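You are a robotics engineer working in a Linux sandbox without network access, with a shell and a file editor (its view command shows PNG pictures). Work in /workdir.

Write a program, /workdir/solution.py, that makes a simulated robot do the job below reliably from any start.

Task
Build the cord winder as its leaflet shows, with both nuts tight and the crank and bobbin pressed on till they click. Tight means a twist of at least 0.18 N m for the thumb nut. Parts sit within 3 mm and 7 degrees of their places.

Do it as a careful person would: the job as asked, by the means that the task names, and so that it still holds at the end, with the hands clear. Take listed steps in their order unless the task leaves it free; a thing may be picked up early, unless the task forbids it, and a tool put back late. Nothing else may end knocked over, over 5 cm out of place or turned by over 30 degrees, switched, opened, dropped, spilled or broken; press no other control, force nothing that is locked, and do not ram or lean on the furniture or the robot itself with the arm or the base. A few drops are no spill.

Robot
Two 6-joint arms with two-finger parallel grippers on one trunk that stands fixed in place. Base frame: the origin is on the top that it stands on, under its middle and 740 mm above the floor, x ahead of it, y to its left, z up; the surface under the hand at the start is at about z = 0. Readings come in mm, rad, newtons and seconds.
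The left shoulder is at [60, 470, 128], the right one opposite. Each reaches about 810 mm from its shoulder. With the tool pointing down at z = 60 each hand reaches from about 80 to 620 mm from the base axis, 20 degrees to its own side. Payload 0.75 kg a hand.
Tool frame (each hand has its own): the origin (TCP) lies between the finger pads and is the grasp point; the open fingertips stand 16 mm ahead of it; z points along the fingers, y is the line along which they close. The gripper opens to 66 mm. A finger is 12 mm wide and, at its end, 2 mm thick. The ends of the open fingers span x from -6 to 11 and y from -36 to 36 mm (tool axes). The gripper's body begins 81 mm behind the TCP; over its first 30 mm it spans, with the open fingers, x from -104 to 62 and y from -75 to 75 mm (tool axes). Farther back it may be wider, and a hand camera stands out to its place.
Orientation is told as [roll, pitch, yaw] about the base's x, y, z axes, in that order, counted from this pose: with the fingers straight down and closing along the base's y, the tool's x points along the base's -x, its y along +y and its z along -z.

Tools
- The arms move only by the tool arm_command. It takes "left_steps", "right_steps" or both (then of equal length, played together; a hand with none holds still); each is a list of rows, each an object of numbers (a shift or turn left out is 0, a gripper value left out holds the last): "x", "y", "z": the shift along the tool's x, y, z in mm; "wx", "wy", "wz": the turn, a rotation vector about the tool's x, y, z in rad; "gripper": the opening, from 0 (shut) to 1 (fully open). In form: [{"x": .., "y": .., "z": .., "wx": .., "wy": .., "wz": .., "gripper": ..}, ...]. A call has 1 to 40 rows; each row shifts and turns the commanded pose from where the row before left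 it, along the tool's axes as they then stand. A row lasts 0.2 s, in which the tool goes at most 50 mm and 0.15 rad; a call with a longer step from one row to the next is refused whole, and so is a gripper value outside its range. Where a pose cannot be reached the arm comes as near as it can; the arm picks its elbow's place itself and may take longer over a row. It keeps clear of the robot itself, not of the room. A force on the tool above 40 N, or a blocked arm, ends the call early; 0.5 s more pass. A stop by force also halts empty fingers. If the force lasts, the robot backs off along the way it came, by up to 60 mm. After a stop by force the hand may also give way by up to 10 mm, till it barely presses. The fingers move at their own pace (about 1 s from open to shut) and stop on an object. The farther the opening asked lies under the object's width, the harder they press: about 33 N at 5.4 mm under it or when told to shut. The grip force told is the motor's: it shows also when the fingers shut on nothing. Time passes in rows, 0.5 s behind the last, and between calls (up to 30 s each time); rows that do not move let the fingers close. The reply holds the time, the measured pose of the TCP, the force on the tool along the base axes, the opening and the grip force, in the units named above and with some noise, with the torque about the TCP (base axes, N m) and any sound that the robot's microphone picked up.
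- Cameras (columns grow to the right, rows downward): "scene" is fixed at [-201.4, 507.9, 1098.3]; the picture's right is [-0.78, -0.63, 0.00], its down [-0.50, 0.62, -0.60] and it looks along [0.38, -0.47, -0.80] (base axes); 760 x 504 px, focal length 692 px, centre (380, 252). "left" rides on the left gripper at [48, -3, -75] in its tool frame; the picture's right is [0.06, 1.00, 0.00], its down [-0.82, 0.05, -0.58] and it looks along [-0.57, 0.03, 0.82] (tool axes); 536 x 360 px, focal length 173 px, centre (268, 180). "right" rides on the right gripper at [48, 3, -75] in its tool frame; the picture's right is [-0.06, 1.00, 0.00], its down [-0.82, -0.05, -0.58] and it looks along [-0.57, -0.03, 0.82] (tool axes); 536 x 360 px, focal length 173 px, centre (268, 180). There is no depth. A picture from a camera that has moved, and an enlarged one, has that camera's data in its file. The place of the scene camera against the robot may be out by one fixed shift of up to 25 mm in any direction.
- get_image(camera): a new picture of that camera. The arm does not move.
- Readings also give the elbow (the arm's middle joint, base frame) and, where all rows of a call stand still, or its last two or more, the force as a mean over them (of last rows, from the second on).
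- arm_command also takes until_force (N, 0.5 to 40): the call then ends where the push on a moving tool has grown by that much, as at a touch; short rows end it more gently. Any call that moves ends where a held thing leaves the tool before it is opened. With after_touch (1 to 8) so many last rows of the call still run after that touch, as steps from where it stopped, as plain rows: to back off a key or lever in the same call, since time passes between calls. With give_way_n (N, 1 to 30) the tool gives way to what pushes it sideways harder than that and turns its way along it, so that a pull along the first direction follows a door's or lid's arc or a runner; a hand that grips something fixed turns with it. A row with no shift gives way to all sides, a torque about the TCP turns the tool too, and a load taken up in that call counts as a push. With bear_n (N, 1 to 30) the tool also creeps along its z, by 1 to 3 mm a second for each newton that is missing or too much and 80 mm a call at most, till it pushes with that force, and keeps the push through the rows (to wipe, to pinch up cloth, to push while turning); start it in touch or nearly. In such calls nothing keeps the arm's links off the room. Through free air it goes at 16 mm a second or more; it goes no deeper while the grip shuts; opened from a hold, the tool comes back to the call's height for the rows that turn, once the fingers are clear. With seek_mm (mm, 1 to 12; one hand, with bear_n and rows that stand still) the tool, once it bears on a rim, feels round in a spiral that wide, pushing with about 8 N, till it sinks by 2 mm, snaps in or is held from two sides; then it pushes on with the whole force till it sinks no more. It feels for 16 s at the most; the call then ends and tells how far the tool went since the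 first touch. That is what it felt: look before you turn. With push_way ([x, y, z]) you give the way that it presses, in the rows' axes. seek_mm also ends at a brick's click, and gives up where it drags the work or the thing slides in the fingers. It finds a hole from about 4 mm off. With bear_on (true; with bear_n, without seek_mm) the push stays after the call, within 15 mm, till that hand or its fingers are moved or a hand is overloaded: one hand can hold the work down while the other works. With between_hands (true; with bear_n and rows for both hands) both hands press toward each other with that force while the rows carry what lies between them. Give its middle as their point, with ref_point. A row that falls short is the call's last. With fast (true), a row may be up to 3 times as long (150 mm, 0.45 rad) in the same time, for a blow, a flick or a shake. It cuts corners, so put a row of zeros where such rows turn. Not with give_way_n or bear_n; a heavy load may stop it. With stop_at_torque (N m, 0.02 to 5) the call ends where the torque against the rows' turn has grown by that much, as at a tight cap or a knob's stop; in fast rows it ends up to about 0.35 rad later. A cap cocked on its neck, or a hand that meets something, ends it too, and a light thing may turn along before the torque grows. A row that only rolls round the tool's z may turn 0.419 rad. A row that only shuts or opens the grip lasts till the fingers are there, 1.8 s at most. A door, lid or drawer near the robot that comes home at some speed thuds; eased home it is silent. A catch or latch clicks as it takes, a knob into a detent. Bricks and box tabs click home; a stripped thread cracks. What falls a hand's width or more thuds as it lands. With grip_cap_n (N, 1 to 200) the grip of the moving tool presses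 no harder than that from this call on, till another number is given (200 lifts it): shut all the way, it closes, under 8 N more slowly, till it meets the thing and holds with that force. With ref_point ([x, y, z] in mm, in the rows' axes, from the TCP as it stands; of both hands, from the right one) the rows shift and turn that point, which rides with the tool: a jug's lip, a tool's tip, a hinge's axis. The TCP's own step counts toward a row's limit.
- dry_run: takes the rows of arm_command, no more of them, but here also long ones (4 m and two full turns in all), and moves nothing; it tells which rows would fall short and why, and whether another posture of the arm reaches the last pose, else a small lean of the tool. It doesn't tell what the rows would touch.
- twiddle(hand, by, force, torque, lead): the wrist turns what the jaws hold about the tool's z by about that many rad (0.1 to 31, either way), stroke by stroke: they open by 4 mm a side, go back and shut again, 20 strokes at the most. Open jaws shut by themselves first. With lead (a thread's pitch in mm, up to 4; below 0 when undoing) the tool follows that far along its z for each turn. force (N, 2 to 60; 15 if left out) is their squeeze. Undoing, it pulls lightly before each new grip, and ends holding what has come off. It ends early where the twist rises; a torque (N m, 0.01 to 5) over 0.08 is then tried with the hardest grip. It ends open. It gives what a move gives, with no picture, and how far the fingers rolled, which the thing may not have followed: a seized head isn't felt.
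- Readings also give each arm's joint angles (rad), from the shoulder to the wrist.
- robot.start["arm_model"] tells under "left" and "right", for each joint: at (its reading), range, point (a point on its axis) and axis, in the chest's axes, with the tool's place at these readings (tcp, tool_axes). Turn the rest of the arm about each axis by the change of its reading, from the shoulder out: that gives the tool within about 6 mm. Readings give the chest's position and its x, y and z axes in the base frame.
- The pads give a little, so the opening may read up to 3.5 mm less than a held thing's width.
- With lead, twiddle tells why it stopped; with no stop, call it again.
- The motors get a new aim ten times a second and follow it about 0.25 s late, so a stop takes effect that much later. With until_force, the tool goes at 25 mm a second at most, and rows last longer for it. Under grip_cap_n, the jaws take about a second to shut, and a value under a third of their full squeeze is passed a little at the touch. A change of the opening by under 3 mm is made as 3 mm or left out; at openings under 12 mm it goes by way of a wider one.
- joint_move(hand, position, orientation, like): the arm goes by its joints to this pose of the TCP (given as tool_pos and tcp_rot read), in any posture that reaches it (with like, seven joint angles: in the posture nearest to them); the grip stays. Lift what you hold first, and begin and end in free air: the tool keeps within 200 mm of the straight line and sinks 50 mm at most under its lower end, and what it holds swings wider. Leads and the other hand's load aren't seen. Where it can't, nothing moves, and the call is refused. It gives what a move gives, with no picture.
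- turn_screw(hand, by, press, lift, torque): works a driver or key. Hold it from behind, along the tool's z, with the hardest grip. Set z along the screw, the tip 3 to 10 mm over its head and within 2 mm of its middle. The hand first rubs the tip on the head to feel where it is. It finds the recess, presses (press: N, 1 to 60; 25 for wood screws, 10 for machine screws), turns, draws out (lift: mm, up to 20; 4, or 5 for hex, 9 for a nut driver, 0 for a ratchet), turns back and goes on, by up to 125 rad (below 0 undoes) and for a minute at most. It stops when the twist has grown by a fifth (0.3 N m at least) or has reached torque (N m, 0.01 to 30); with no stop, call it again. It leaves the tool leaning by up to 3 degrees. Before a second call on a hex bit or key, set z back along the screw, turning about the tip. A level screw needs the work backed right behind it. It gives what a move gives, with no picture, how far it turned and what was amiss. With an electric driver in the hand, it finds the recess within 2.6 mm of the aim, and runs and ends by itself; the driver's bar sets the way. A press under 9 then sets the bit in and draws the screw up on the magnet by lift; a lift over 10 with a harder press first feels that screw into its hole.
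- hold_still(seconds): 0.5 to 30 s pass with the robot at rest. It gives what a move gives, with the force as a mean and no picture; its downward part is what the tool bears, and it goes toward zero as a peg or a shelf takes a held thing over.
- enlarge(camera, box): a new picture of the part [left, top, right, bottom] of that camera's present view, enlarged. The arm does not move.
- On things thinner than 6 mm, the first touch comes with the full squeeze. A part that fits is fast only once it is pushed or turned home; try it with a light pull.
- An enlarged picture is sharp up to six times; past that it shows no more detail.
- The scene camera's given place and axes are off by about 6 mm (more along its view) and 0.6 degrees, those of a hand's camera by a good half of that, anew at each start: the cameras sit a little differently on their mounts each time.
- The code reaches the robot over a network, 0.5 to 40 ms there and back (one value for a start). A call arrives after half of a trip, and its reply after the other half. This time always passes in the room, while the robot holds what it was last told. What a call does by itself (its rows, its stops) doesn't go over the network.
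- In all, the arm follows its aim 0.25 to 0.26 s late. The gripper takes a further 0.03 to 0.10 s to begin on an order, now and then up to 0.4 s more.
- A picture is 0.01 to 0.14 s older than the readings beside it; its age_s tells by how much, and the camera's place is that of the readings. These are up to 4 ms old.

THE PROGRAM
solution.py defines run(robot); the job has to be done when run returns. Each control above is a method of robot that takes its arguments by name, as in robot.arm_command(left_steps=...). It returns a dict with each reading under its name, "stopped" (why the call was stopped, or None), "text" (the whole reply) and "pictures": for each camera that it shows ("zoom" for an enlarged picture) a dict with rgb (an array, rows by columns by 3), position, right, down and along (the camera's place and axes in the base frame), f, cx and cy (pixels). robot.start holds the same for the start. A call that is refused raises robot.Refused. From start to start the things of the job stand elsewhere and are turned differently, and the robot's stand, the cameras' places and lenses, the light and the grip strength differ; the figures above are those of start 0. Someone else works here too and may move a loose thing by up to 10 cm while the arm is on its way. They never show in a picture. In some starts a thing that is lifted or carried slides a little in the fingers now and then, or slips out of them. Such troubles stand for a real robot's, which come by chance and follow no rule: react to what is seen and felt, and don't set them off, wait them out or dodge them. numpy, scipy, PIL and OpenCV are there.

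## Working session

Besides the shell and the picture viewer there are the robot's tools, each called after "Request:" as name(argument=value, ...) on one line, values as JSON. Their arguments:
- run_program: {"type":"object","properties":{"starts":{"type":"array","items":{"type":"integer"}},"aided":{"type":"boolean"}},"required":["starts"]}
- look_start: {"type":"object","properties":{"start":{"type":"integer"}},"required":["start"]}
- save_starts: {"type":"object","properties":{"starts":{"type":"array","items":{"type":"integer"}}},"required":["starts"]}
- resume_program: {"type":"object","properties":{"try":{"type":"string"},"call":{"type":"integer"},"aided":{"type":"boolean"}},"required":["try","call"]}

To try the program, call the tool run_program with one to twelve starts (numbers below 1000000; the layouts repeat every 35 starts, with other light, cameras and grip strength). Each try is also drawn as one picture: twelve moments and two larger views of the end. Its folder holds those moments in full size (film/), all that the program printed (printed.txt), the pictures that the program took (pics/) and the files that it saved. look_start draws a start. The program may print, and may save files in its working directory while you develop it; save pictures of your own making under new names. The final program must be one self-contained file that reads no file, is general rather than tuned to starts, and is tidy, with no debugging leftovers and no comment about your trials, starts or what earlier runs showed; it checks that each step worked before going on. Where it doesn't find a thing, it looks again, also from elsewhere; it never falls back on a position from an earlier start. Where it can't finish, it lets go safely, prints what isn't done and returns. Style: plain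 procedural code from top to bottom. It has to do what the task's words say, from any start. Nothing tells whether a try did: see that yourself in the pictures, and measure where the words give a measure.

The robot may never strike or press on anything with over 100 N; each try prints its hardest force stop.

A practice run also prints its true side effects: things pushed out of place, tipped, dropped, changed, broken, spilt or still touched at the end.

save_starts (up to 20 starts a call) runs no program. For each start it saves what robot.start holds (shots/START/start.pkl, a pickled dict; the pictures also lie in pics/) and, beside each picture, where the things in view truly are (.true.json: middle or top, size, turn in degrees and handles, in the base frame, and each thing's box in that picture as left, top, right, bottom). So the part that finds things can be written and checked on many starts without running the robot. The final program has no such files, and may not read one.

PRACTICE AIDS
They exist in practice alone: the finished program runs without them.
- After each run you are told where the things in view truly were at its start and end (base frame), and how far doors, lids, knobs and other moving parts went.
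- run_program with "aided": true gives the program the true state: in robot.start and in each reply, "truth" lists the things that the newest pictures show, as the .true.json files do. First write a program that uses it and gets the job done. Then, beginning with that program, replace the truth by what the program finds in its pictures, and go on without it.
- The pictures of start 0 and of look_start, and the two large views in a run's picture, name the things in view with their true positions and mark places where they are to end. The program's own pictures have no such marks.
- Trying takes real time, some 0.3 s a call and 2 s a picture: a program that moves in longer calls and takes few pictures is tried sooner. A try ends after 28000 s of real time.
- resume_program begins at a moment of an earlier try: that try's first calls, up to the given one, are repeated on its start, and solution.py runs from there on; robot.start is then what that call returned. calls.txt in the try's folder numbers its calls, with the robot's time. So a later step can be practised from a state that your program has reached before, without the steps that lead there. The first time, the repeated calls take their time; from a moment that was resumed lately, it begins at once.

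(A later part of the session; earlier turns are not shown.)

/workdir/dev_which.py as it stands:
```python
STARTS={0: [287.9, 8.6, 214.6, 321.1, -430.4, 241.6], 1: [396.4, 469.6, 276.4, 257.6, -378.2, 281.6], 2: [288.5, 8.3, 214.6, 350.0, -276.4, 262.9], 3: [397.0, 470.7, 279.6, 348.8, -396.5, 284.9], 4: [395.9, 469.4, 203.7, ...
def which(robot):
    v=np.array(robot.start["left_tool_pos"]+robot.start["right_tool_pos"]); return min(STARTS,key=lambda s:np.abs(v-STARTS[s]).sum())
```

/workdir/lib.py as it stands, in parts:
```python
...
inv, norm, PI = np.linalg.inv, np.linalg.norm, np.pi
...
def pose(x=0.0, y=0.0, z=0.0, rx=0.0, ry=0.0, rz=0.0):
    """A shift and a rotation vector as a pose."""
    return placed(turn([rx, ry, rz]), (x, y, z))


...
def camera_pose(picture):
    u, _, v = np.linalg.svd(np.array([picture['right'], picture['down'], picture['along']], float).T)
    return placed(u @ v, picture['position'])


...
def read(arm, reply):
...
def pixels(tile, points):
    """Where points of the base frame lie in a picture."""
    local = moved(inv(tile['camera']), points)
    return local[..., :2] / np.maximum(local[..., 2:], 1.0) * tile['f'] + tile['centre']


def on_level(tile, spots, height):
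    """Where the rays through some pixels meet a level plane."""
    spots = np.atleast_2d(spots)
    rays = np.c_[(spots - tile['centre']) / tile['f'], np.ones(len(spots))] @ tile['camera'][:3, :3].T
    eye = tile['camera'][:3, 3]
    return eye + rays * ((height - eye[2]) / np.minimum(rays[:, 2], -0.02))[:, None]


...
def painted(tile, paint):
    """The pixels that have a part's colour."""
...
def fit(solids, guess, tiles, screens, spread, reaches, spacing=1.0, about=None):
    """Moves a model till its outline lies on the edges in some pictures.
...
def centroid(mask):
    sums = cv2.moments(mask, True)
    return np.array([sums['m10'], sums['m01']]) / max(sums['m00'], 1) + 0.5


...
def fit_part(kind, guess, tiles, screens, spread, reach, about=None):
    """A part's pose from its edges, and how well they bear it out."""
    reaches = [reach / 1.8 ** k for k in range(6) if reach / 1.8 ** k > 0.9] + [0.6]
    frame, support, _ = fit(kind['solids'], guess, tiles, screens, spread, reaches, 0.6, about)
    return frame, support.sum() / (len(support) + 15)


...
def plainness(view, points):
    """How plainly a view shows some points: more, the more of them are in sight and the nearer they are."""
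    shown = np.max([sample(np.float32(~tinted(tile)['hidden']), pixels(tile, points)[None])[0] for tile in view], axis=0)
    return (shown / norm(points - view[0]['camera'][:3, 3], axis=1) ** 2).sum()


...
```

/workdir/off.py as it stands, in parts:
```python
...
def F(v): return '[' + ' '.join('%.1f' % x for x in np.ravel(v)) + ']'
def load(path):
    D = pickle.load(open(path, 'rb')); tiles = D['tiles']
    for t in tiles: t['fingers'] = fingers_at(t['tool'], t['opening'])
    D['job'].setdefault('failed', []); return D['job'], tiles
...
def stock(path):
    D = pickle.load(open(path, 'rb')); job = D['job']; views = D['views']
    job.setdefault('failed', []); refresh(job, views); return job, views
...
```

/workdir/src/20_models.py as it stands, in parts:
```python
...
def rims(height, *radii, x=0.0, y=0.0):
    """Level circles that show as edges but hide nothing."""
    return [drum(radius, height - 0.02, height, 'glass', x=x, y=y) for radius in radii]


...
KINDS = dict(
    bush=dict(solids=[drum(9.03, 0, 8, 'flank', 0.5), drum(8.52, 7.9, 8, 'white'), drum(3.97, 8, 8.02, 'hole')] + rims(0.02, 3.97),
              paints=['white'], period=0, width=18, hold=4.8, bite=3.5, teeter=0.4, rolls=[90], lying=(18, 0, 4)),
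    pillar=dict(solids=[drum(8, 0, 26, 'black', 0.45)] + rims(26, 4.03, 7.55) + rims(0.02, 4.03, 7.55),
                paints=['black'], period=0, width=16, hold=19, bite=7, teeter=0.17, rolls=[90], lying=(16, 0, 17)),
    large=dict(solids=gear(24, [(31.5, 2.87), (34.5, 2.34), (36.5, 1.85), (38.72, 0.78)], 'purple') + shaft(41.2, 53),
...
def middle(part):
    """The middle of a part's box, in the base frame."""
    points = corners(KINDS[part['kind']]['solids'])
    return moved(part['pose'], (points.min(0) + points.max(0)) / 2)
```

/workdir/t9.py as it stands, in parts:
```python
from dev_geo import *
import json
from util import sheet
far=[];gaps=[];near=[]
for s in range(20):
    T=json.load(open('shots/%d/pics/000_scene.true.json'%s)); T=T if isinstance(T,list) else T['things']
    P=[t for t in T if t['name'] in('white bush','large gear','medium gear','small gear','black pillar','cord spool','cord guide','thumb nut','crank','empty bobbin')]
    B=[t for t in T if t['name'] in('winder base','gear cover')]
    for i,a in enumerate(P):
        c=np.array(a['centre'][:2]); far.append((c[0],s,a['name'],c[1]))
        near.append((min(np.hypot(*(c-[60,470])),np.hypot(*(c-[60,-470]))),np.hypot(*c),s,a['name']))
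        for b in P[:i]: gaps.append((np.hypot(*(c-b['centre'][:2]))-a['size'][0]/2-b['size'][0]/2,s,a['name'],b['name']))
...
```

View /workdir/pics/a.jpg

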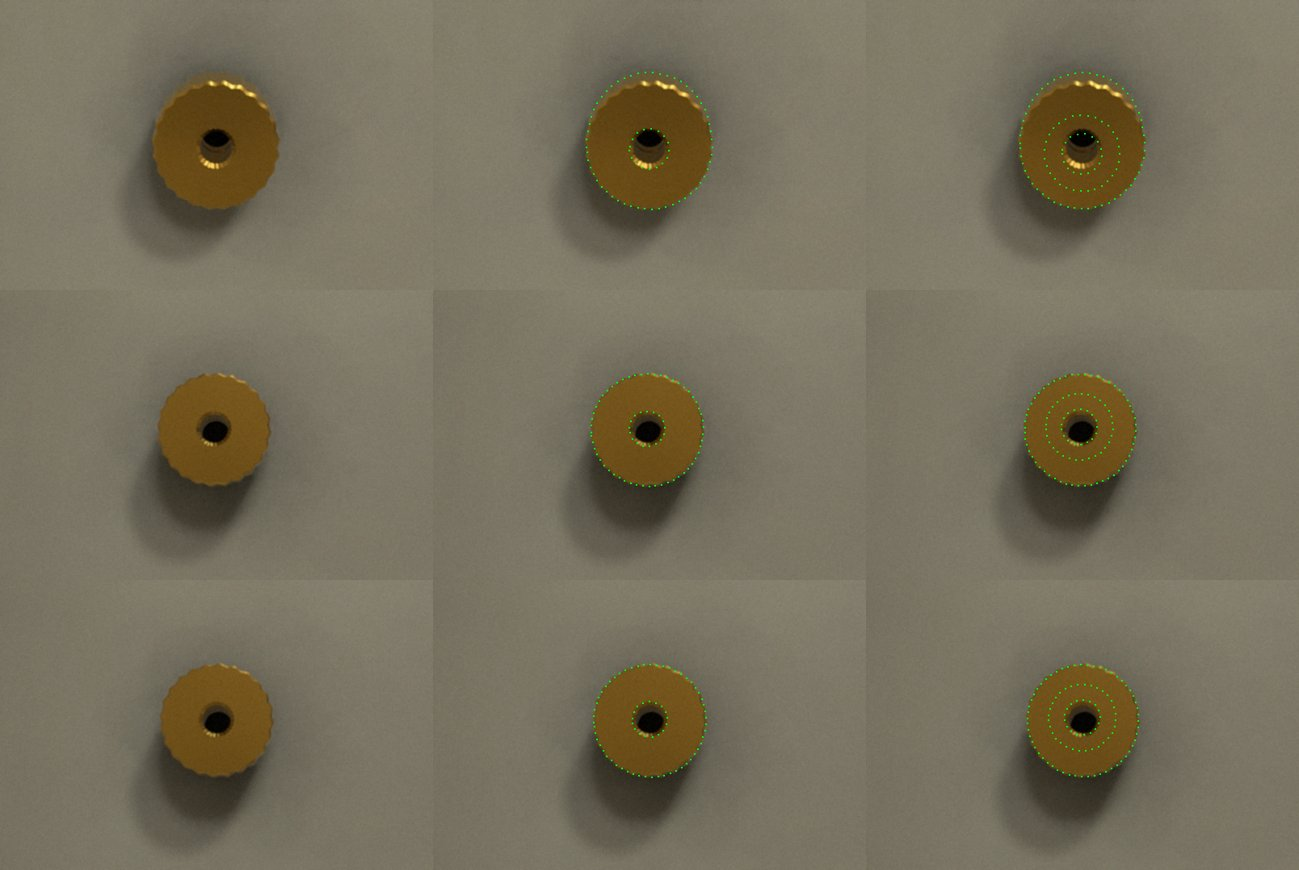

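```bash
cd /workdir && grep -E 'DROP nut|stock.*nut[^ ]* [^ ]*\*|truth.*tilt 1[78]' runs/03[789]*/log.txt runs/04[01]*/log.txt | sed -E 's/(bush|pillar|large|medium|small|cover|bobbin|spool|guide|crank)\[[^]]*\][0-9.]+\*? ?//g' | cut -c6-170 | head -30; ls runs/041_*/stock_* runs/03[789]*/stock_* | tr '\n' ' ' | sed 's/runs\///g'; ls runs/041_start0/pics | wc -l;  ls runs/041_start0/pics | head -4; cat t35.py | head -40
```

```text
037_start15/log.txt:770/1063 stock 19s nut[330.5 -393.8]1.68* nut[246.7 -461.3]1.61 
039_start15/log.txt:1031/1387 stock 31s nut[330.0 -393.7]1.66* 
039_start15/log.txt:1035/1430    truth ['[321.0, -396.0, 7.0] tilt 180'] seen tilt 179
041_start0/log.txt:227/333    truth ['[111.0, -230.0, 15.0] tilt 0'] seen tilt 179
041_start0/log.txt:291/460    truth ['[380.0, -446.0, 15.0] tilt 180'] seen tilt 0
041_start0/log.txt:294/468    truth ['[380.0, -446.0, 15.0] tilt 180'] seen tilt 1
041_start0/log.txt:519/743    truth ['[382.0, -443.0, 15.0] tilt 179'] seen tilt 179
041_start1/log.txt:136/192    truth ['[182.0, 13.0, 13.0] tilt 0'] seen tilt 180
041_start1/log.txt:253/355 stock 33s nut[410.7 -196.2]1.55* nut[216.3 -310.8]1.51 
041_start1/log.txt:321/549    truth ['[144.0, -132.0, 25.0] tilt 0'] seen tilt 180
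041_start1/log.txt:505/861    truth ['[354.0, -409.0, 25.0] tilt 180'] seen tilt 0
041_start5/log.txt:234/337    truth ['[378.0, -264.0, 15.0] tilt 0'] seen tilt 180
041_start5/log.txt:305/466    truth ['[174.0, -146.0, 15.0] tilt 180'] seen tilt 1
041_start5/log.txt:474/685    truth ['[194.0, -187.0, 15.0] tilt 180'] seen tilt 180
041_start6/log.txt:135/188    truth ['[145.0, -234.0, 4.0] tilt 0'] seen tilt 180
041_start6/log.txt:231/367    truth ['[114.0, -78.0, 15.0] tilt 0'] seen tilt 180
041_start6/log.txt:323/526    truth ['[210.0, -299.0, 13.0] tilt 0'] seen tilt 180
041_start7/log.txt:586/974    truth ['[435.0, -454.0, 25.0] tilt 180'] seen tilt 0
041_start7/log.txt:681/1136 DROP nut [185.2 -255.0 80.1]
041_start9/log.txt:409/621 stock 36s nut[370.6 -352.3]1.59 nut[150.3 -238.0]1.58* 
037_start15/stock_770.pkl 038_start3/stock_794.pkl 038_start3/stock_878.pkl 038_start3/stock_983.pkl 039_start15/stock_1031.pkl 041_start0/stock_131.pkl 041_start1/stock_131.pkl 041_start1/stock_253.pkl 041_start1/stock_439.pkl 041_start5/stock_137.pkl 041_start6/stock_131.pkl 041_start6/stock_226.pkl 041_start6/stock_319.pkl 041_start7/stock_131.pkl 041_start7/stock_208.pkl 041_start7/stock_356.pkl 041_start9/stock_131.pkl 041_start9/stock_207.pkl 041_start9/stock_276.pkl 388
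000_left.json
000_left.png
000_right.json
000_right.png
from sim import *
def scatter(job,rng,lying=0.15):
    parts=[p for p in job['loose'] if p['kind']=='cover']
    known=[(BOARD,job['board'])]+[thing(p) for p in job['loose']]
    cl=job['clutter']; cl=cl[clearance(np.c_[cl,np.full(len(cl),5.)],[t for t,p in zip(known[1:],job['loose']) if p['kind']!='cover'])>25]; job['clutter']=cl
    for st in STEPS:
        k=st['kind']
        if k=='cover': continue
        poses=list(resting_poses(KINDS[k]))
        while True:
            fr=poses[rng.integers(1,len(poses))] if (k=='crank' or rng.random()<lying) else poses[0]
            if k=='crank' and tilt(fr)<0.5: continue
            fr=pose(rng.uniform(55,600),rng.uniform(-515,290),rz=rng.uniform(0,7))@fr
            P=moved(fr,corners(KINDS[k]['solids']))
            if charted(job['room'],P).min()<22: continue
            if clearance(P*(1,1,0)+(0,0,8),[(SLAB,job['board'])]+[thing(p) for p in parts]).min()<18: continue
            if cKDTree(cl).query(P[:,:2])[0].min()<15: continue
            d=[norm(fr[:2,3]-a['shoulder'][:2]) for a in job['arms'].values()]
            if min(d)>560 or min(d)<135 or norm(fr[:2,3])<100: continue
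            break
        parts.append(dict(kind=k,pose=fr,score=1.5))
    job['loose']=parts
_c=lib.choose
def ch(job,step):
    try: return _c(job,step)
    except RuntimeError:
        S['log'].append(str([(F(middle(p)[:2]),'%.1f'%tilt(p['pose'])) for p in job['loose'] if p['kind']==step['kind']])); raise
lib.choose=ch
if __name__=='__main__':
  for seed in map(int,sys.argv[1:]):
    rng=np.random.default_rng(seed); s=[0,1,6,7,8,9,10,11,12,13][seed%10]
    job=first_stock(s); scatter(job,rng)
    t=time.time(); r=sim(job); print(seed, ' '.join(w for w in __import__('re').split(r' (?=[a-z]{3}[a-z ]{0,3}:)',r) if '!!' in w or '{' in w and not w.startswith('cov') or w.count('>')>2 or '(sw' in w), '%.0fs'%(time.time()-t), flush=True)
```

```bash
cd /workdir && cat > t51.py <<'E'
from off import *
import glob,json
def crop(t,c,r=22):
    s=r*t['f']/norm(c-t['camera'][:3,3]); u=pixels(t,c)
    M=np.array([[s/100,0,u[0]-s],[0,s/100,u[1]-s]])
    return cv2.warpAffine(t['rgb'],M,(200,200),flags=cv2.INTER_CUBIC|cv2.WARP_INVERSE_MAP)
ims=[]
for p,c in ('037_start15/stock_770',(330.5,-393.8,7)),('039_start15/stock_1031',(330,-393.7,7)),('041_start1/stock_253',(410.7,-196.2,7)),('041_start9/stock_276',(150.3,-238,7)):
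    job,views=stock('runs/%s.pkl'%p); c=np.array(c)
    T=sorted([t for v in views for t in v if (abs(pixels(t,c)-(268,180))<(250,160)).all()],key=lambda t:norm(t['camera'][:3,3]-c))[:5]
    ims.append(np.hstack([crop(t,c) for t in T]+[np.zeros((200,200,3),np.uint8)]*(5-len(T))))
P=[p for p in sorted(glob.glob('runs/039_start15/v10[3-9]*load.jpg'))][:1]
Z=sorted(glob.glob('runs/039_start15/pics/*zoom.png')); print(len(Z),Z[-3:])
Image.fromarray(np.vstack(ims)).save('pics/a.jpg',quality=90)
E
python3 t51.py; sed -n '/^1031/,$p' runs/039_start15/log.txt | grep -E 'choose|find|truth|set down|DONE|!!' | cut -c1-130 | head -14; head -3 runs/039_start15/calls.txt; grep -c enlarge runs/039_start15/calls.txt; ls runs/039_start15/pics | sed -n '1,6p' | tr '\n' ' '
```

```text
74 ['runs/039_start15/pics/1349_zoom.png', 'runs/039_start15/pics/1350_zoom.png', 'runs/039_start15/pics/1352_zoom.png']
1031/1387 choose second thumb nut [330.0 -393.7 6.0] score 1.66 right lean 50 relay 6s
1035/1430  find ('[0.2 1.1 -0.5]', 'sup 0.80 score 1.50')
1035/1430    truth ['[321.0, -396.0, 7.0] tilt 180'] seen tilt 179
1065/1490  set down [120.2 -174.3 12.6]
1065/1490 choose second thumb nut [126.7 -174.2 12.6] score 1.50 right lean 34 relay 9s
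1068/1506  find ('[-0.4 -7.3 -1.2]', 'sup 0.61 score 1.56')
1068/1506    truth ['[119.0, -183.0, 13.0] tilt 90'] seen tilt 90
1095/1554  set down [161.3 -153.5 0.0]
1095/1554 choose second thumb nut [161.3 -153.5 6.5] score 1.50 right lean -0 direct 1s
1098/1561  find ('[-0.7 1.3 -1.1]', 'sup 0.68 score 1.60')
1098/1561    truth ['[152.0, -155.0, 7.0] tilt 0'] seen tilt 0
1287/1770 DONE second thumb nut cpu 70
1 3.6 s arm_command
2 9.3 s arm_command
3 10.3 s hold_still
382
1022_zoom.json 1022_zoom.png 1035_zoom.json 1035_zoom.png 1036_zoom.json 1036_zoom.png 
```

View /workdir/pics/a.jpg

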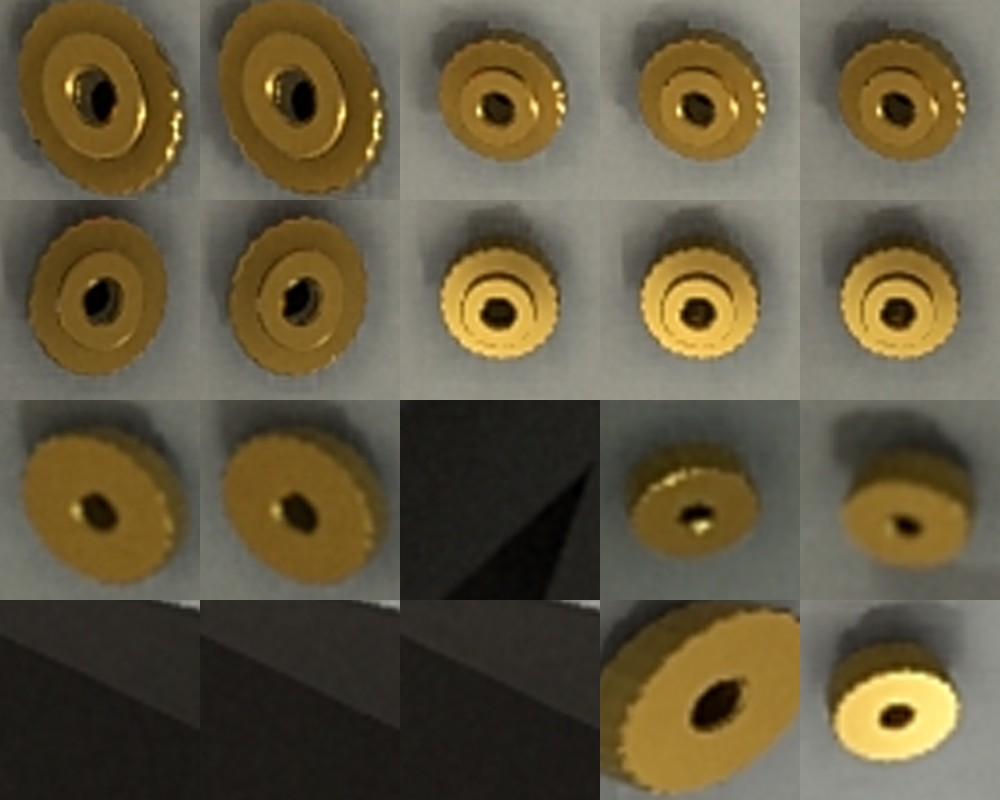

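```bash
cd /workdir && cat > t52.py <<'E'
from off import *
import glob
COL=rims(0.02,7.8)
def ring(f,tiles):
    _,s,_=fit(COL,f,tiles,[],(0.3,0.3,0.3,1e-3,1e-3,1e-3),(0.8,),0.6)
    return s.sum()/(len(s)+15)
def both(job,c,tiles):
    fs=[fit_part(KINDS['nut'],g,tiles,[],(5,5,1.5,0.012,0.012,0.15),4,pose(c[0],c[1],6.5)) for g in (pose(c[0],c[1],0), pose(c[0],c[1],13,rx=PI))]
    return '%.2f/%.2f/%.2f'%(fs[0][1],fs[1][1],ring(fs[1][0],tiles))
if __name__=='__main__':
  for p in ['runs/037_start15/stock_770.pkl','runs/039_start15/stock_1031.pkl']+sorted(glob.glob('runs/04[123]*/stock_13*.pkl'))[:14]:
    job,views=stock(p); out=[]
    for part in job['loose']:
        if part['kind']!='nut': continue
        c=middle(part)
        V=sorted([v for v in views if plainness(v,c[None])>0],key=lambda v:norm(v[0]['camera'][:3,3]-c))[:2]
        out.append('%s '%F(c[:2])+' '.join(both(job,c,v) for v in V))
    print(p[5:16],' | '.join(out),flush=True)
  for p in glob.glob('runs/042_start53/find_6*_1.pkl'):
    job,tiles=load(p); print(both(job,(364.7,-455.5),tiles))
E
python3 t52.py
```

```text
037_start15 [330.5 -393.8] 0.74/0.71/0.69 0.78/0.72/0.48 | [246.7 -461.3] 0.71/0.51/0.01 0.71/0.64/0.40
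039_start15 [330.0 -393.7] 0.72/0.72/0.59 0.80/0.71/0.43
041_start0/ [298.3 -289.6] 0.68/0.49/0.04 0.69/0.50/0.50 | [384.0 -360.6] 0.64/0.45/0.02 0.76/0.52/0.01
041_start1/ [408.8 -195.4] 0.70/0.49/0.04 0.75/0.49/0.06 | [216.4 -311.7] 0.68/0.47/0.04 0.72/0.60/0.45
041_start5/ [220.9 -67.0] 0.73/0.49/0.00 0.79/0.69/0.48 | [147.8 -279.4] 0.68/0.50/0.00 0.75/0.71/0.49
041_start6/ [424.7 -240.8] 0.74/0.46/0.00 0.78/0.49/0.00 | [151.7 -303.3] 0.74/0.48/0.00 0.78/0.54/0.46
041_start7/ [230.9 -446.6] 0.68/0.44/0.00 0.64/0.39/0.08 | [183.3 -254.7] 0.68/0.44/0.03 0.73/0.50/0.51
041_start9/ [151.7 -236.9] 0.71/0.45/0.02 0.71/0.66/0.47 | [370.3 -351.9] 0.72/0.47/0.01 0.76/0.52/0.01
042_start36 [409.6 -195.5] 0.71/0.47/0.01 0.77/0.54/0.01 | [216.7 -311.2] 0.70/0.47/0.01 0.73/0.61/0.44
042_start37 [159.7 -334.3] 0.77/0.53/0.01 0.73/0.46/0.08 | [181.4 -108.0] 0.75/0.44/0.02 0.70/0.45/0.01
042_start42 [231.7 -446.6] 0.67/0.50/0.07 0.65/0.54/0.47 | [184.1 -254.5] 0.66/0.42/0.01 0.72/0.64/0.51
042_start53 [364.8 -455.4] 0.74/0.55/0.09 0.77/0.53/0.02 | [560.7 -432.9] 0.74/0.55/0.39 0.77/0.68/0.44
043_start1/ [409.8 -196.0] 0.71/0.48/0.03 0.72/0.48/0.03 | [217.1 -313.0] 0.69/0.48/0.04 0.72/0.60/0.45
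043_start12 [272.4 -515.3] 0.72/0.51/0.01 0.54/0.54/0.32 | [228.7 -325.2] 0.67/0.43/0.00 0.68/0.57/0.47
043_start16 [368.9 -333.8] 0.74/0.50/0.01 0.75/0.49/0.00 | [168.8 -386.1] 0.69/0.47/0.10 0.73/0.38/0.43
043_start2/ [159.2 -334.5] 0.74/0.48/0.04 0.75/0.49/0.08 | [180.5 -108.9] 0.72/0.46/0.07 0.69/0.46/0.05
0.61/0.50/0.27
0.61/0.52/0.34
0.59/0.49/0.26
0.58/0.50/0.32
```

```bash
cd /workdir && python3 - <<'E'
s=open('t52.py').read()
s=s.replace("(0.8,),0.6)\n    return s.sum()/(len(s)+15)","(2,),0.6)\n    return np.percentile(np.r_[s,0],[25,40]).round(2)").replace("'%.2f/%.2f/%.2f'%(fs[0][1],fs[1][1],ring(fs[1][0],tiles))","str(ring(fs[1][0],tiles))").replace("[:14]","[:18]").replace("out.append('%s '%F(c[:2])+","out.append(")
s+='''
  import json
  # a true close-up of the flipped nut
  j=json.load(open('runs/039_start15/pics/1035_zoom.json')); print({k:j[k] for k in j if k in ('f','cx','cy')})
  job,_=stock('runs/039_start15/stock_1031.pkl')
  for n in 1035,1036:
    j=json.load(open('runs/039_start15/pics/%d_zoom.json'%n)); rgb=np.array(Image.open('runs/039_start15/pics/%d_zoom.png'%n).convert('RGB'))
    t=dict(rgb=rgb,f=j['f'],centre=np.array([j['cx'],j['cy']]),camera=camera_pose(j),fingers=[])
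    c=on_level(t,centroid(painted(t,'brass')),8)[0]; print(n,both(job,c,[t]))
'''
open('t52.py','w').write(s)
E
python3 t52.py
```

```text
037_start15 [0.74 0.75] [0.   0.56] | [0. 0.] [0.04 0.34]
039_start15 [0.53 0.61] [0.04 0.26]
041_start0/ [0. 0.] [0.03 0.54] | [0. 0.] [0. 0.]
041_start1/ [0. 0.] [0. 0.] | [0. 0.] [0.1  0.64]
041_start5/ [0. 0.] [0.21 0.59] | [0. 0.] [0.53 0.74]
041_start6/ [0. 0.] [0. 0.] | [0. 0.] [0.   0.33]
041_start7/ [0. 0.] [0. 0.] | [0. 0.] [0.55 0.75]
041_start9/ [0.   0.01] [0.62 0.81] | [0. 0.] [0. 0.]
042_start36 [0. 0.] [0. 0.] | [0. 0.] [0.13 0.59]
042_start37 [0. 0.] [0.01 0.09] | [0. 0.] [0. 0.]
042_start42 [0.   0.01] [0.05 0.49] | [0. 0.] [0.43 0.78]
042_start53 [0.   0.01] [0. 0.] | [0.12 0.26] [0.03 0.57]
043_start1/ [0. 0.] [0. 0.] | [0. 0.] [0.11 0.63]
043_start12 [0. 0.] [0.37 0.5 ] | [0. 0.] [0.   0.66]
043_start16 [0. 0.] [0. 0.] | [0. 0.] [0.25 0.59]
043_start2/ [0. 0.] [0.03 0.13] | [0. 0.] [0. 0.]
043_start4/ [0. 0.] [0.03 0.53] | [0. 0.] [0.   0.04]
043_start7/ [0. 0.] [0.46 0.77] | [0. 0.] [0.01 0.32]
[0.   0.01]
[0.02 0.06]
[0. 0.]
[0. 0.]
{'f': 346.7, 'cx': 536.0, 'cy': 360.0}
1035 [0. 0.]
1036 [0. 0.]
```

```bash
cd /workdir && ls && wc -l src/*.py && cat src/55_finding.py
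```

```text
__pycache__
boardp.pkl
boardp2.pkl
boardposes.pkl
build.sh
cal_11.pkl
cal_14.pkl
cal_15.pkl
cal_6.pkl
calposes.pkl
col.py
coverdrop.py
dev_geo.py
dev_hooks.py
dev_ref.py
dev_which.py
digest.py
dl.sh
drops.py
dv.py
e1.py
e2.py
e3.py
e4.py
ed.py
exp.py
explib.py
full.py
lib.py
o1.txt
o2.txt
off.py
p1.py
p2.py
p3.py
p4.py
p5.py
p6.py
pics
res.sh
res_4_left.pkl
res_4_right.pkl
res_9_left.pkl
res_9_right.pkl
runs
scen.py
sheet.sh
shots
sim.py
solution.py
src
src_v1
src_v2
start0
t1.py
t10.py
t11.py
t12.py
t13.py
t14.py
t15.py
t16.py
t17.py
t18.py
t19.py
t2.py
t20.py
t21.py
t22.py
t23.py
t24.py
t25.py
t26.py
t27.py
t28.py
t29.py
t3.py
t30.py
t31.py
t32.py
t33.py
t34.py
t35.py
t36.py
t37.py
t38.py
t39.py
t4.py
t40.py
t41.py
t42.py
t43.py
t44.py
t45.py
t46.py
t47.py
t48.py
t49.py
t5.py
t50.py
t51.py
t52.py
t6.py
t7.py
t8.py
t9.py
util.py
   112 src/10_geometry.py
   130 src/20_models.py
   288 src/30_arms.py
   287 src/40_pictures.py
   110 src/45_travel.py
   138 src/50_calibration.py
   239 src/55_finding.py
   200 src/60_planning.py
   193 src/70_handling.py
   248 src/80_building.py
   104 src/90_main.py
  2049 total


# ---------------------------------------------------------------- finding the parts

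# Heights and rolls at which the cover is sought: on its rest, on the table, on the board, or leaning on something.
COVER_POSES = [(12, 0), (0, 0), (20, 0)] + [(height, side * roll) for height, roll in ((10, 0.5), (32, 0.5), (50, 0.9), (15, 0.9))
                                            for side in (1, -1)] + [(45, 0), (68, 0)]


def assembled(job):
    """The parts that are on the board already, as (solids, pose) things."""
    return [thing(part, job['board']) for part in job['built']]


def support_under(job, point):
    return BOARD_TOP if (abs(moved(inv(job['board']), point)[:2]) < (140, 62)).all() else 0.0


def resting_poses(kind):
    """The ways in which a part can rest on a level top, with its middle over the origin."""
    points = corners(kind['solids'])
    for roll in [0] + kind['rolls']:
        for yaw in np.arange(24 if roll % 180 or kind['period'] > PI else 1) * PI / 12:
            frame = pose(rz=yaw) @ pose(rx=np.radians(roll))
            centre = moved(frame, (points.min(0) + points.max(0)) / 2)
            yield pose(-centre[0], -centre[1], -moved(frame, points)[:, 2].min()) @ frame


def coloured(job, tile, name):
    """The pixels that have a part's colours and don't belong to what is built."""
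    if 'taken' not in tile:
        tile['taken'] = tinted(tile)['hidden'] | (grown(stencil(tile, assembled(job)), int(tile['f'] / 120)) > 0)
    if name not in tile:
        mask = np.max([painted(tile, paint) for paint in KINDS[name]['paints']], axis=0) * ~tile['taken']
        tile[name] = cv2.morphologyEx(mask, cv2.MORPH_OPEN, np.ones((2, 2), np.uint8))
    return tile[name]


def expected(tile, kind, frame):
    """The pixels that would have a part's colours if it lay there. A bush's flank is bright only when it faces up."""
    return stencil(tile, [(kind['solids'], frame)], kind['paints'] + ['flank'] * int(tilt(frame) > 0.5)) * ~tile['taken']


def centroid(mask):
    sums = cv2.moments(mask, True)
    return np.array([sums['m10'], sums['m01']]) / max(sums['m00'], 1) + 0.5


def laid_on(job, tile, kind, blob):
    """The resting poses of a part that cover a blob best, shifted onto it."""
    results, spot = [], centroid(blob)
    for frame in resting_poses(kind):
        if not flat(frame) and max(overlap * flat(tried) for overlap, tried in results) > 0.85:
            break
        height = moved(frame, corners(kind['solids']))[:, 2].max() / 2
        floor = support_under(job, on_level(tile, spot, BOARD_TOP + height)[0])
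        aim = on_level(tile, spot, floor + height)[0]
        frame = pose(aim[0], aim[1], floor) @ frame
        for _ in range(5):
            shape = expected(tile, kind, frame)
            shift = aim - on_level(tile, centroid(shape), aim[2])[0]
            if not shape.any() or norm(shift) < 1:
                break
            frame = pose(*shift) @ frame
        results.append((np.count_nonzero(shape & blob) / max(np.count_nonzero(shape | blob), 1), frame))
        if len(results) == 1 and not 0.25 < np.count_nonzero(blob) / max(np.count_nonzero(shape), 1) < 2.8:
            break
    results.sort(key=lambda result: -result[0] - 0.2 * (flat(result[1]) and kind['period'] <= PI))
    return [frame for overlap, frame in results[:4] if overlap > max(0.3, results[0][0] - 0.15)]


def agreement(job, name, frame, tiles):
    """How well the colours of all the pictures that show a place agree with a part's lying there."""
    both = either = 0.0
    for tile in tiles:
        spot, distance = pixels(tile, frame[:3, 3]), norm(frame[:3, 3] - tile['camera'][:3, 3])
        if (abs(spot - (WIDTH / 2, HEIGHT / 2)) < (WIDTH, HEIGHT)).all() and distance < 480:
            mask, shape = coloured(job, tile, name), expected(tile, KINDS[name], frame)
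            near = mask * grown(shape, int(6 * tile['f'] / distance))
            both, either = both + np.count_nonzero(shape & near), either + np.count_nonzero(shape | near)
    return both / (either + 40)


def share_shown(name, frame, tiles):
    """How much of a part at this pose lies within one or another of the nearby pictures."""
    points = moved(frame, corners(KINDS[name]['solids']))
    return np.max([(abs(pixels(tile, points) - (WIDTH / 2, HEIGHT / 2)) < (WIDTH / 2, HEIGHT / 2)).all(1)
                   & (norm(points - tile['camera'][:3, 3], axis=1) < 480) for tile in tiles], axis=0).mean()


def fit_part(kind, guess, tiles, screens, spread, reach, about=None):
    """A part's pose from its edges, and how well they bear it out."""
    reaches = [reach / 1.8 ** k for k in range(6) if reach / 1.8 ** k > 0.9] + [0.6]
    frame, support, _ = fit(kind['solids'], guess, tiles, screens, spread, reaches, 0.6, about)
    return frame, support.sum() / (len(support) + 15)


def fit_eye(frame, tiles):
    """The cord guide's pose, turned about its axis to where the edges bear out its eye best."""
    fits = [fit(EYE, frame @ pose(rz=yaw), tiles, [], (0.3, 0.3, 0.3, 0.008, 0.008, 0.1), (1.2, 0.6, 0.4), 0.3)
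            for yaw in np.arange(-7, 8) * PI / 15]
    best = max(fits, key=lambda result: result[1].sum() / (len(result[1]) + 60))[0]
    return frame @ pose(rz=heading(inv(frame) @ best))


def fit_resting(job, name, guesses, tiles, reach, turns):
    """The best fit of a loose part from some guesses, each with some turns about its axis.

    A fit counts less if it floats above or sinks below its guess, or if the part is not upright. Only a nut
    counts more upside down, since its collar then adds edges that a fit would not find by chance.
    """
    kind, fits = KINDS[name], []
    for guess in guesses:
        screens = assembled(job) + [(BOARD, job['board'])] * int(support_under(job, guess[:3, 3]) == 0)
        centre = middle(dict(kind=name, pose=guess))
        if flat(guess):
            leeway, bias = 0.012, (0.1 if name == 'nut' else -0.08) * (tilt(guess) > 1)
        else:
            leeway, bias = 0.1, -0.1 * (name != 'crank')
        for k in range(turns if 0 < kind['period'] <= PI else 1):
            turned = guess @ pose(rz=k * kind['period'] / turns)
            frame, support = fit_part(kind, turned, tiles, screens, (5, 5, 1.5, leeway, leeway, 0.15), reach, pose(*centre))
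            drift = max(0, abs(middle(dict(kind=name, pose=frame))[2] - centre[2]) - 3.5) * (name != 'cover')
            fits.append((frame, support + bias - 0.04 * drift))
        if max(support for _, support in fits) > 0.78:
            break
    return max(fits, key=lambda result: result[1])


def confirmed(job, name, guesses, view, tiles):
    """The sighting of a part, if the edges in one view and the colours in all pictures bear out one of some guesses."""
    frame, support = fit_resting(job, name, guesses, view, 4, 3)
    colours = 0.9 if name == 'cover' else agreement(job, name, frame, tiles) * share_shown(name, frame, tiles)
    return [dict(kind=name, pose=frame, score=support + colours, support=support)] * int(support > 0.45 and colours > 0.25)


def plainness(view, points):
    """How plainly a view shows some points: more, the more of them are in sight and the nearer they are."""
    shown = np.max([sample(np.float32(~tinted(tile)['hidden']), pixels(tile, points)[None])[0] for tile in view], axis=0)
    return (shown / norm(points - view[0]['camera'][:3, 3], axis=1) ** 2).sum()


def fit_cover(job, rough, views):
    """The sighting of the cover near a rough pose, from the two best views: first by its long edges, then by its holes and ends."""
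    solids, fits = KINDS['cover']['solids'], []
    views = sorted(views, key=lambda view: -plainness(view, moved(rough, np.linspace((-109, 0, 16), (109, 0, 16), 23))))
    tiles = [tile for view in views[:2] for tile in view]
    eye = np.mean([tile['camera'][:3, 3] for tile in tiles], axis=0)
    for height, roll in COVER_POSES:
        guess = pose(*((eye - rough[:3, 3])[:2] * (height - 13) / (eye[2] - 16))) @ rough @ pose(z=height, rx=roll)
        strips = [fit(solids[:1], guess @ pose(y=y), tiles, [], (0.1, 8, 2, 0.05, 0.02, 0.1), (8, 4, 2), 2.5) for y in (0, -8, 8)]
        strip = max(strips, key=lambda result: result[1].sum())[0]
        for start in (strip @ pose(x, rz=yaw) for x in range(-50, 51, 10) for yaw in (0, PI)):
            frame, support, _ = fit(solids, start, tiles, [], (6, 3, 3, 0.05, 0.02, 0.05), (6, 3.3, 1.8), 1.2)
            if moved(frame, solids[0]['points'])[:, 2].min() > -5 and abs(frame[2, 0]) < 0.45:
                fits.append((support.sum() / (len(support) + 15), frame))
        if max([0] + [support for support, _ in fits]) > 0.72:
            break
    best = [frame for _, frame in sorted(fits, key=lambda result: -result[0])[:1]]
    return [seen for frame in best
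            for seen in confirmed(job, 'cover', [frame if tilt(frame) > 0.1 else raised(level(frame), frame[2, 3])], views[0], views[0])]


def spot_cover(job, views):
    """Sightings of the cover, sought where a strip of its size and tint stands out."""
    work, found = [(BOARD, job['board'])] + assembled(job), []
    tint, _ = top_view([tile for view in views for tile in view], lambda tile: glassy(tile, work), 16)
    for _ in range(3):
        rough, contrast = rectangle(tint, 218, 40, 15, np.radians(np.arange(0, 180, 2)))
        if contrast < 0.1 or any(seen['support'] > 0.55 for seen in found):
            break
        found += fit_cover(job, rough, views)
        tint[(abs((GRID - rough[:2, 3]) @ rough[:2, :2]) < (140, 50)).all(2)] = 0
    return distinct(found)


def spot_parts(job, name, views):
    """Sightings of parts of one kind in some views, the surest first."""
    if name == 'cover':
        return spot_cover(job, views)
    tiles = [tile for view in views for tile in view]
    found, blobs = [], []
    for view in views:
        for tile in view:
            mask = coloured(job, tile, name)
            count, labels, stats, spots = cv2.connectedComponentsWithStats(grown(mask, max(1, int(tile['f'] / 200))))
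            for index in range(1, count):
                point = on_level(tile, spots[index], 15)[0]
                distance = norm(point - tile['camera'][:3, 3])
                if 100 < stats[index, 4] * (distance / tile['f']) ** 2 < 9000 and distance < 440 and point[0] > 0:
                    blobs.append((distance, point, view, tile, mask * (labels == index)))
    for _, point, view, tile, blob in sorted(blobs, key=lambda entry: entry[0]):
        if not any(part['score'] > 1.35 and clearance(point[None], [thing(part)])[0] < 15 for part in found):
            guesses = laid_on(job, tile, KINDS[name], blob)
            if guesses and agreement(job, name, guesses[0], tiles) > 0.2:
                found += confirmed(job, name, guesses, view, tiles)
    return distinct(found)


def distinct(parts):
    """The surest of all sightings that claim the same place."""
    kept = []
    for part in sorted(parts, key=lambda part: -part['score']):
        if all(clearance(middle(a)[None], [thing(b)])[0] > 9 for other in kept for a, b in ((part, other), (other, part))):
            kept.append(part)
    return kept


def likely(job, sightings):
    """The surest sightings: of each kind, as many as are still to be built in.

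    Those count less that lie where a close look has found no such part.
    """
    wanted, parts = [step['kind'] for step in STEPS[len(job['built']):]], []
    for part in sorted(distinct(sightings), key=lambda part: 0.3 * sum(
            kind == part['kind'] and norm(spot - middle(part)) < 30 for kind, spot in job['misses']) - part['score']):
        if part['kind'] in wanted and charted(job['room'], middle(part))[0] > -5:
            wanted.remove(part['kind'])
            parts.append(part)
    return parts


def take_stock(job, views):
    """Finds the loose parts in a survey, and charts everything else that stands on the table."""
    tiles = refresh(job, views)
    wanted = [step['kind'] for step in STEPS[len(job['built']):]]
    parts = distinct([part for name in dict.fromkeys(wanted) for part in spot_parts(job, name, views)])
    known = [(BOARD, job['board'])] + assembled(job) + [thing(part) for part in parts if part['kind'] != 'cover']
    for tile in tiles:
        tile['other'] = clutter(tile) & (grown(stencil(tile, known), 9) == 0)
    other, _ = top_view(tiles, lambda tile: tile['other'], 3)
    # Leaflets, walls and the robot are wide, and have less colour than the flat things that lie about.
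    dull, count = top_view(tiles, lambda tile: tile['other'] & (tile['strength'] < 0.5), 0)
    _, labels, stats, _ = cv2.connectedComponentsWithStats(grown(np.uint8((dull > 0.3) | (count < 0.02)), 1))
    wide = np.uint8((stats[labels, 2:4].min(2) * CELL > 60) & (labels > 0))
    tall = grown(1 - grown(1 - grown(wide, 14), 23), 8) > 0
    chart_room(job, tall)
    job['clutter'] = GRID[cv2.morphologyEx(np.uint8(other > 0.45), cv2.MORPH_OPEN, np.ones((2, 2), np.uint8)) > 0]
    job['loose'] = likely(job, parts)
```

```bash
cd /workdir && cat t52.py; cat off.py; cat build.sh
```

```text
from off import *
import glob
COL=rims(0.02,7.8)
def ring(f,tiles):
    _,s,_=fit(COL,f,tiles,[],(0.3,0.3,0.3,1e-3,1e-3,1e-3),(2,),0.6)
    return np.percentile(np.r_[s,0],[25,40]).round(2)
def both(job,c,tiles):
    fs=[fit_part(KINDS['nut'],g,tiles,[],(5,5,1.5,0.012,0.012,0.15),4,pose(c[0],c[1],6.5)) for g in (pose(c[0],c[1],0), pose(c[0],c[1],13,rx=PI))]
    return str(ring(fs[1][0],tiles))
if __name__=='__main__':
  for p in ['runs/037_start15/stock_770.pkl','runs/039_start15/stock_1031.pkl']+sorted(glob.glob('runs/04[123]*/stock_13*.pkl'))[:18]:
    job,views=stock(p); out=[]
    for part in job['loose']:
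        if part['kind']!='nut': continue
        c=middle(part)
        V=sorted([v for v in views if plainness(v,c[None])>0],key=lambda v:norm(v[0]['camera'][:3,3]-c))[:2]
        out.append(' '.join(both(job,c,v) for v in V))
    print(p[5:16],' | '.join(out),flush=True)
  for p in glob.glob('runs/042_start53/find_6*_1.pkl'):
    job,tiles=load(p); print(both(job,(364.7,-455.5),tiles))

  import json
  # a true close-up of the flipped nut
  j=json.load(open('runs/039_start15/pics/1035_zoom.json')); print({k:j[k] for k in j if k in ('f','cx','cy')})
  job,_=stock('runs/039_start15/stock_1031.pkl')
  for n in 1035,1036:
    j=json.load(open('runs/039_start15/pics/%d_zoom.json'%n)); rgb=np.array(Image.open('runs/039_start15/pics/%d_zoom.png'%n).convert('RGB'))
    t=dict(rgb=rgb,f=j['f'],centre=np.array([j['cx'],j['cy']]),camera=camera_pose(j),fingers=[])
    c=on_level(t,centroid(painted(t,'brass')),8)[0]; print(n,both(job,c,[t]))
from lib import *
import pickle, time
from PIL import Image
np.set_printoptions(precision=2, suppress=True, linewidth=200)
def N(T): return numbers(T) * [1, 1, 1, 57.3, 57.3, 57.3]
def F(v): return '[' + ' '.join('%.1f' % x for x in np.ravel(v)) + ']'
def load(path):
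    D = pickle.load(open(path, 'rb')); tiles = D['tiles']
    for t in tiles: t['fingers'] = fingers_at(t['tool'], t['opening'])
    D['job'].setdefault('failed', []); return D['job'], tiles
def over(tiles, things):
    ims = []
    for t in tiles:
        img = t['rgb'].copy()
        for solids, T in things:
            P, _, _ = outline(solids, T, t['camera'], t['fingers'], 1.5)
            for u in pixels(t, moved(T, P)):
                if 0 <= u[0] < WIDTH - 1 and 0 <= u[1] < HEIGHT - 1: img[int(u[1]):int(u[1]) + 2, int(u[0]):int(u[0]) + 2] = (0, 255, 0)
        ims.append(img)
    return ims
def sheet(ims, cols, w=1400):
    cw = w // cols; ch = cw * 360 // 536
    W = Image.new('RGB', (cw * cols, ch * ((len(ims) + cols - 1) // cols)))
    for i, m in enumerate(ims): W.paste(Image.fromarray(m).resize((cw, ch)), (cw * (i % cols), ch * (i // cols)))
    W.save('pics/a.jpg', quality=85)
def stock(path):
    D = pickle.load(open(path, 'rb')); job = D['job']; views = D['views']
    job.setdefault('failed', []); refresh(job, views); return job, views
def topimg(tiles, h=0):
    im = np.dstack([top_view(tiles, lambda t: t['rgb'][..., c], h)[0] for c in range(3)])
    return np.uint8(np.clip(im, 0, 255))
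def upimg(im): return np.ascontiguousarray(im.swapaxes(0, 1)[::-1, ::-1])
#!/bin/bash
# build.sh            -> final solution.py
# build.sh exp.py     -> solution.py with dev helpers and an experiment appended
cd /workdir
cat src/*.py > lib.py
if [ -n "$1" ]; then cat lib.py dev_which.py dev_hooks.py "$1" > solution.py; else cp lib.py solution.py; fi
python3 -m py_compile solution.py
```

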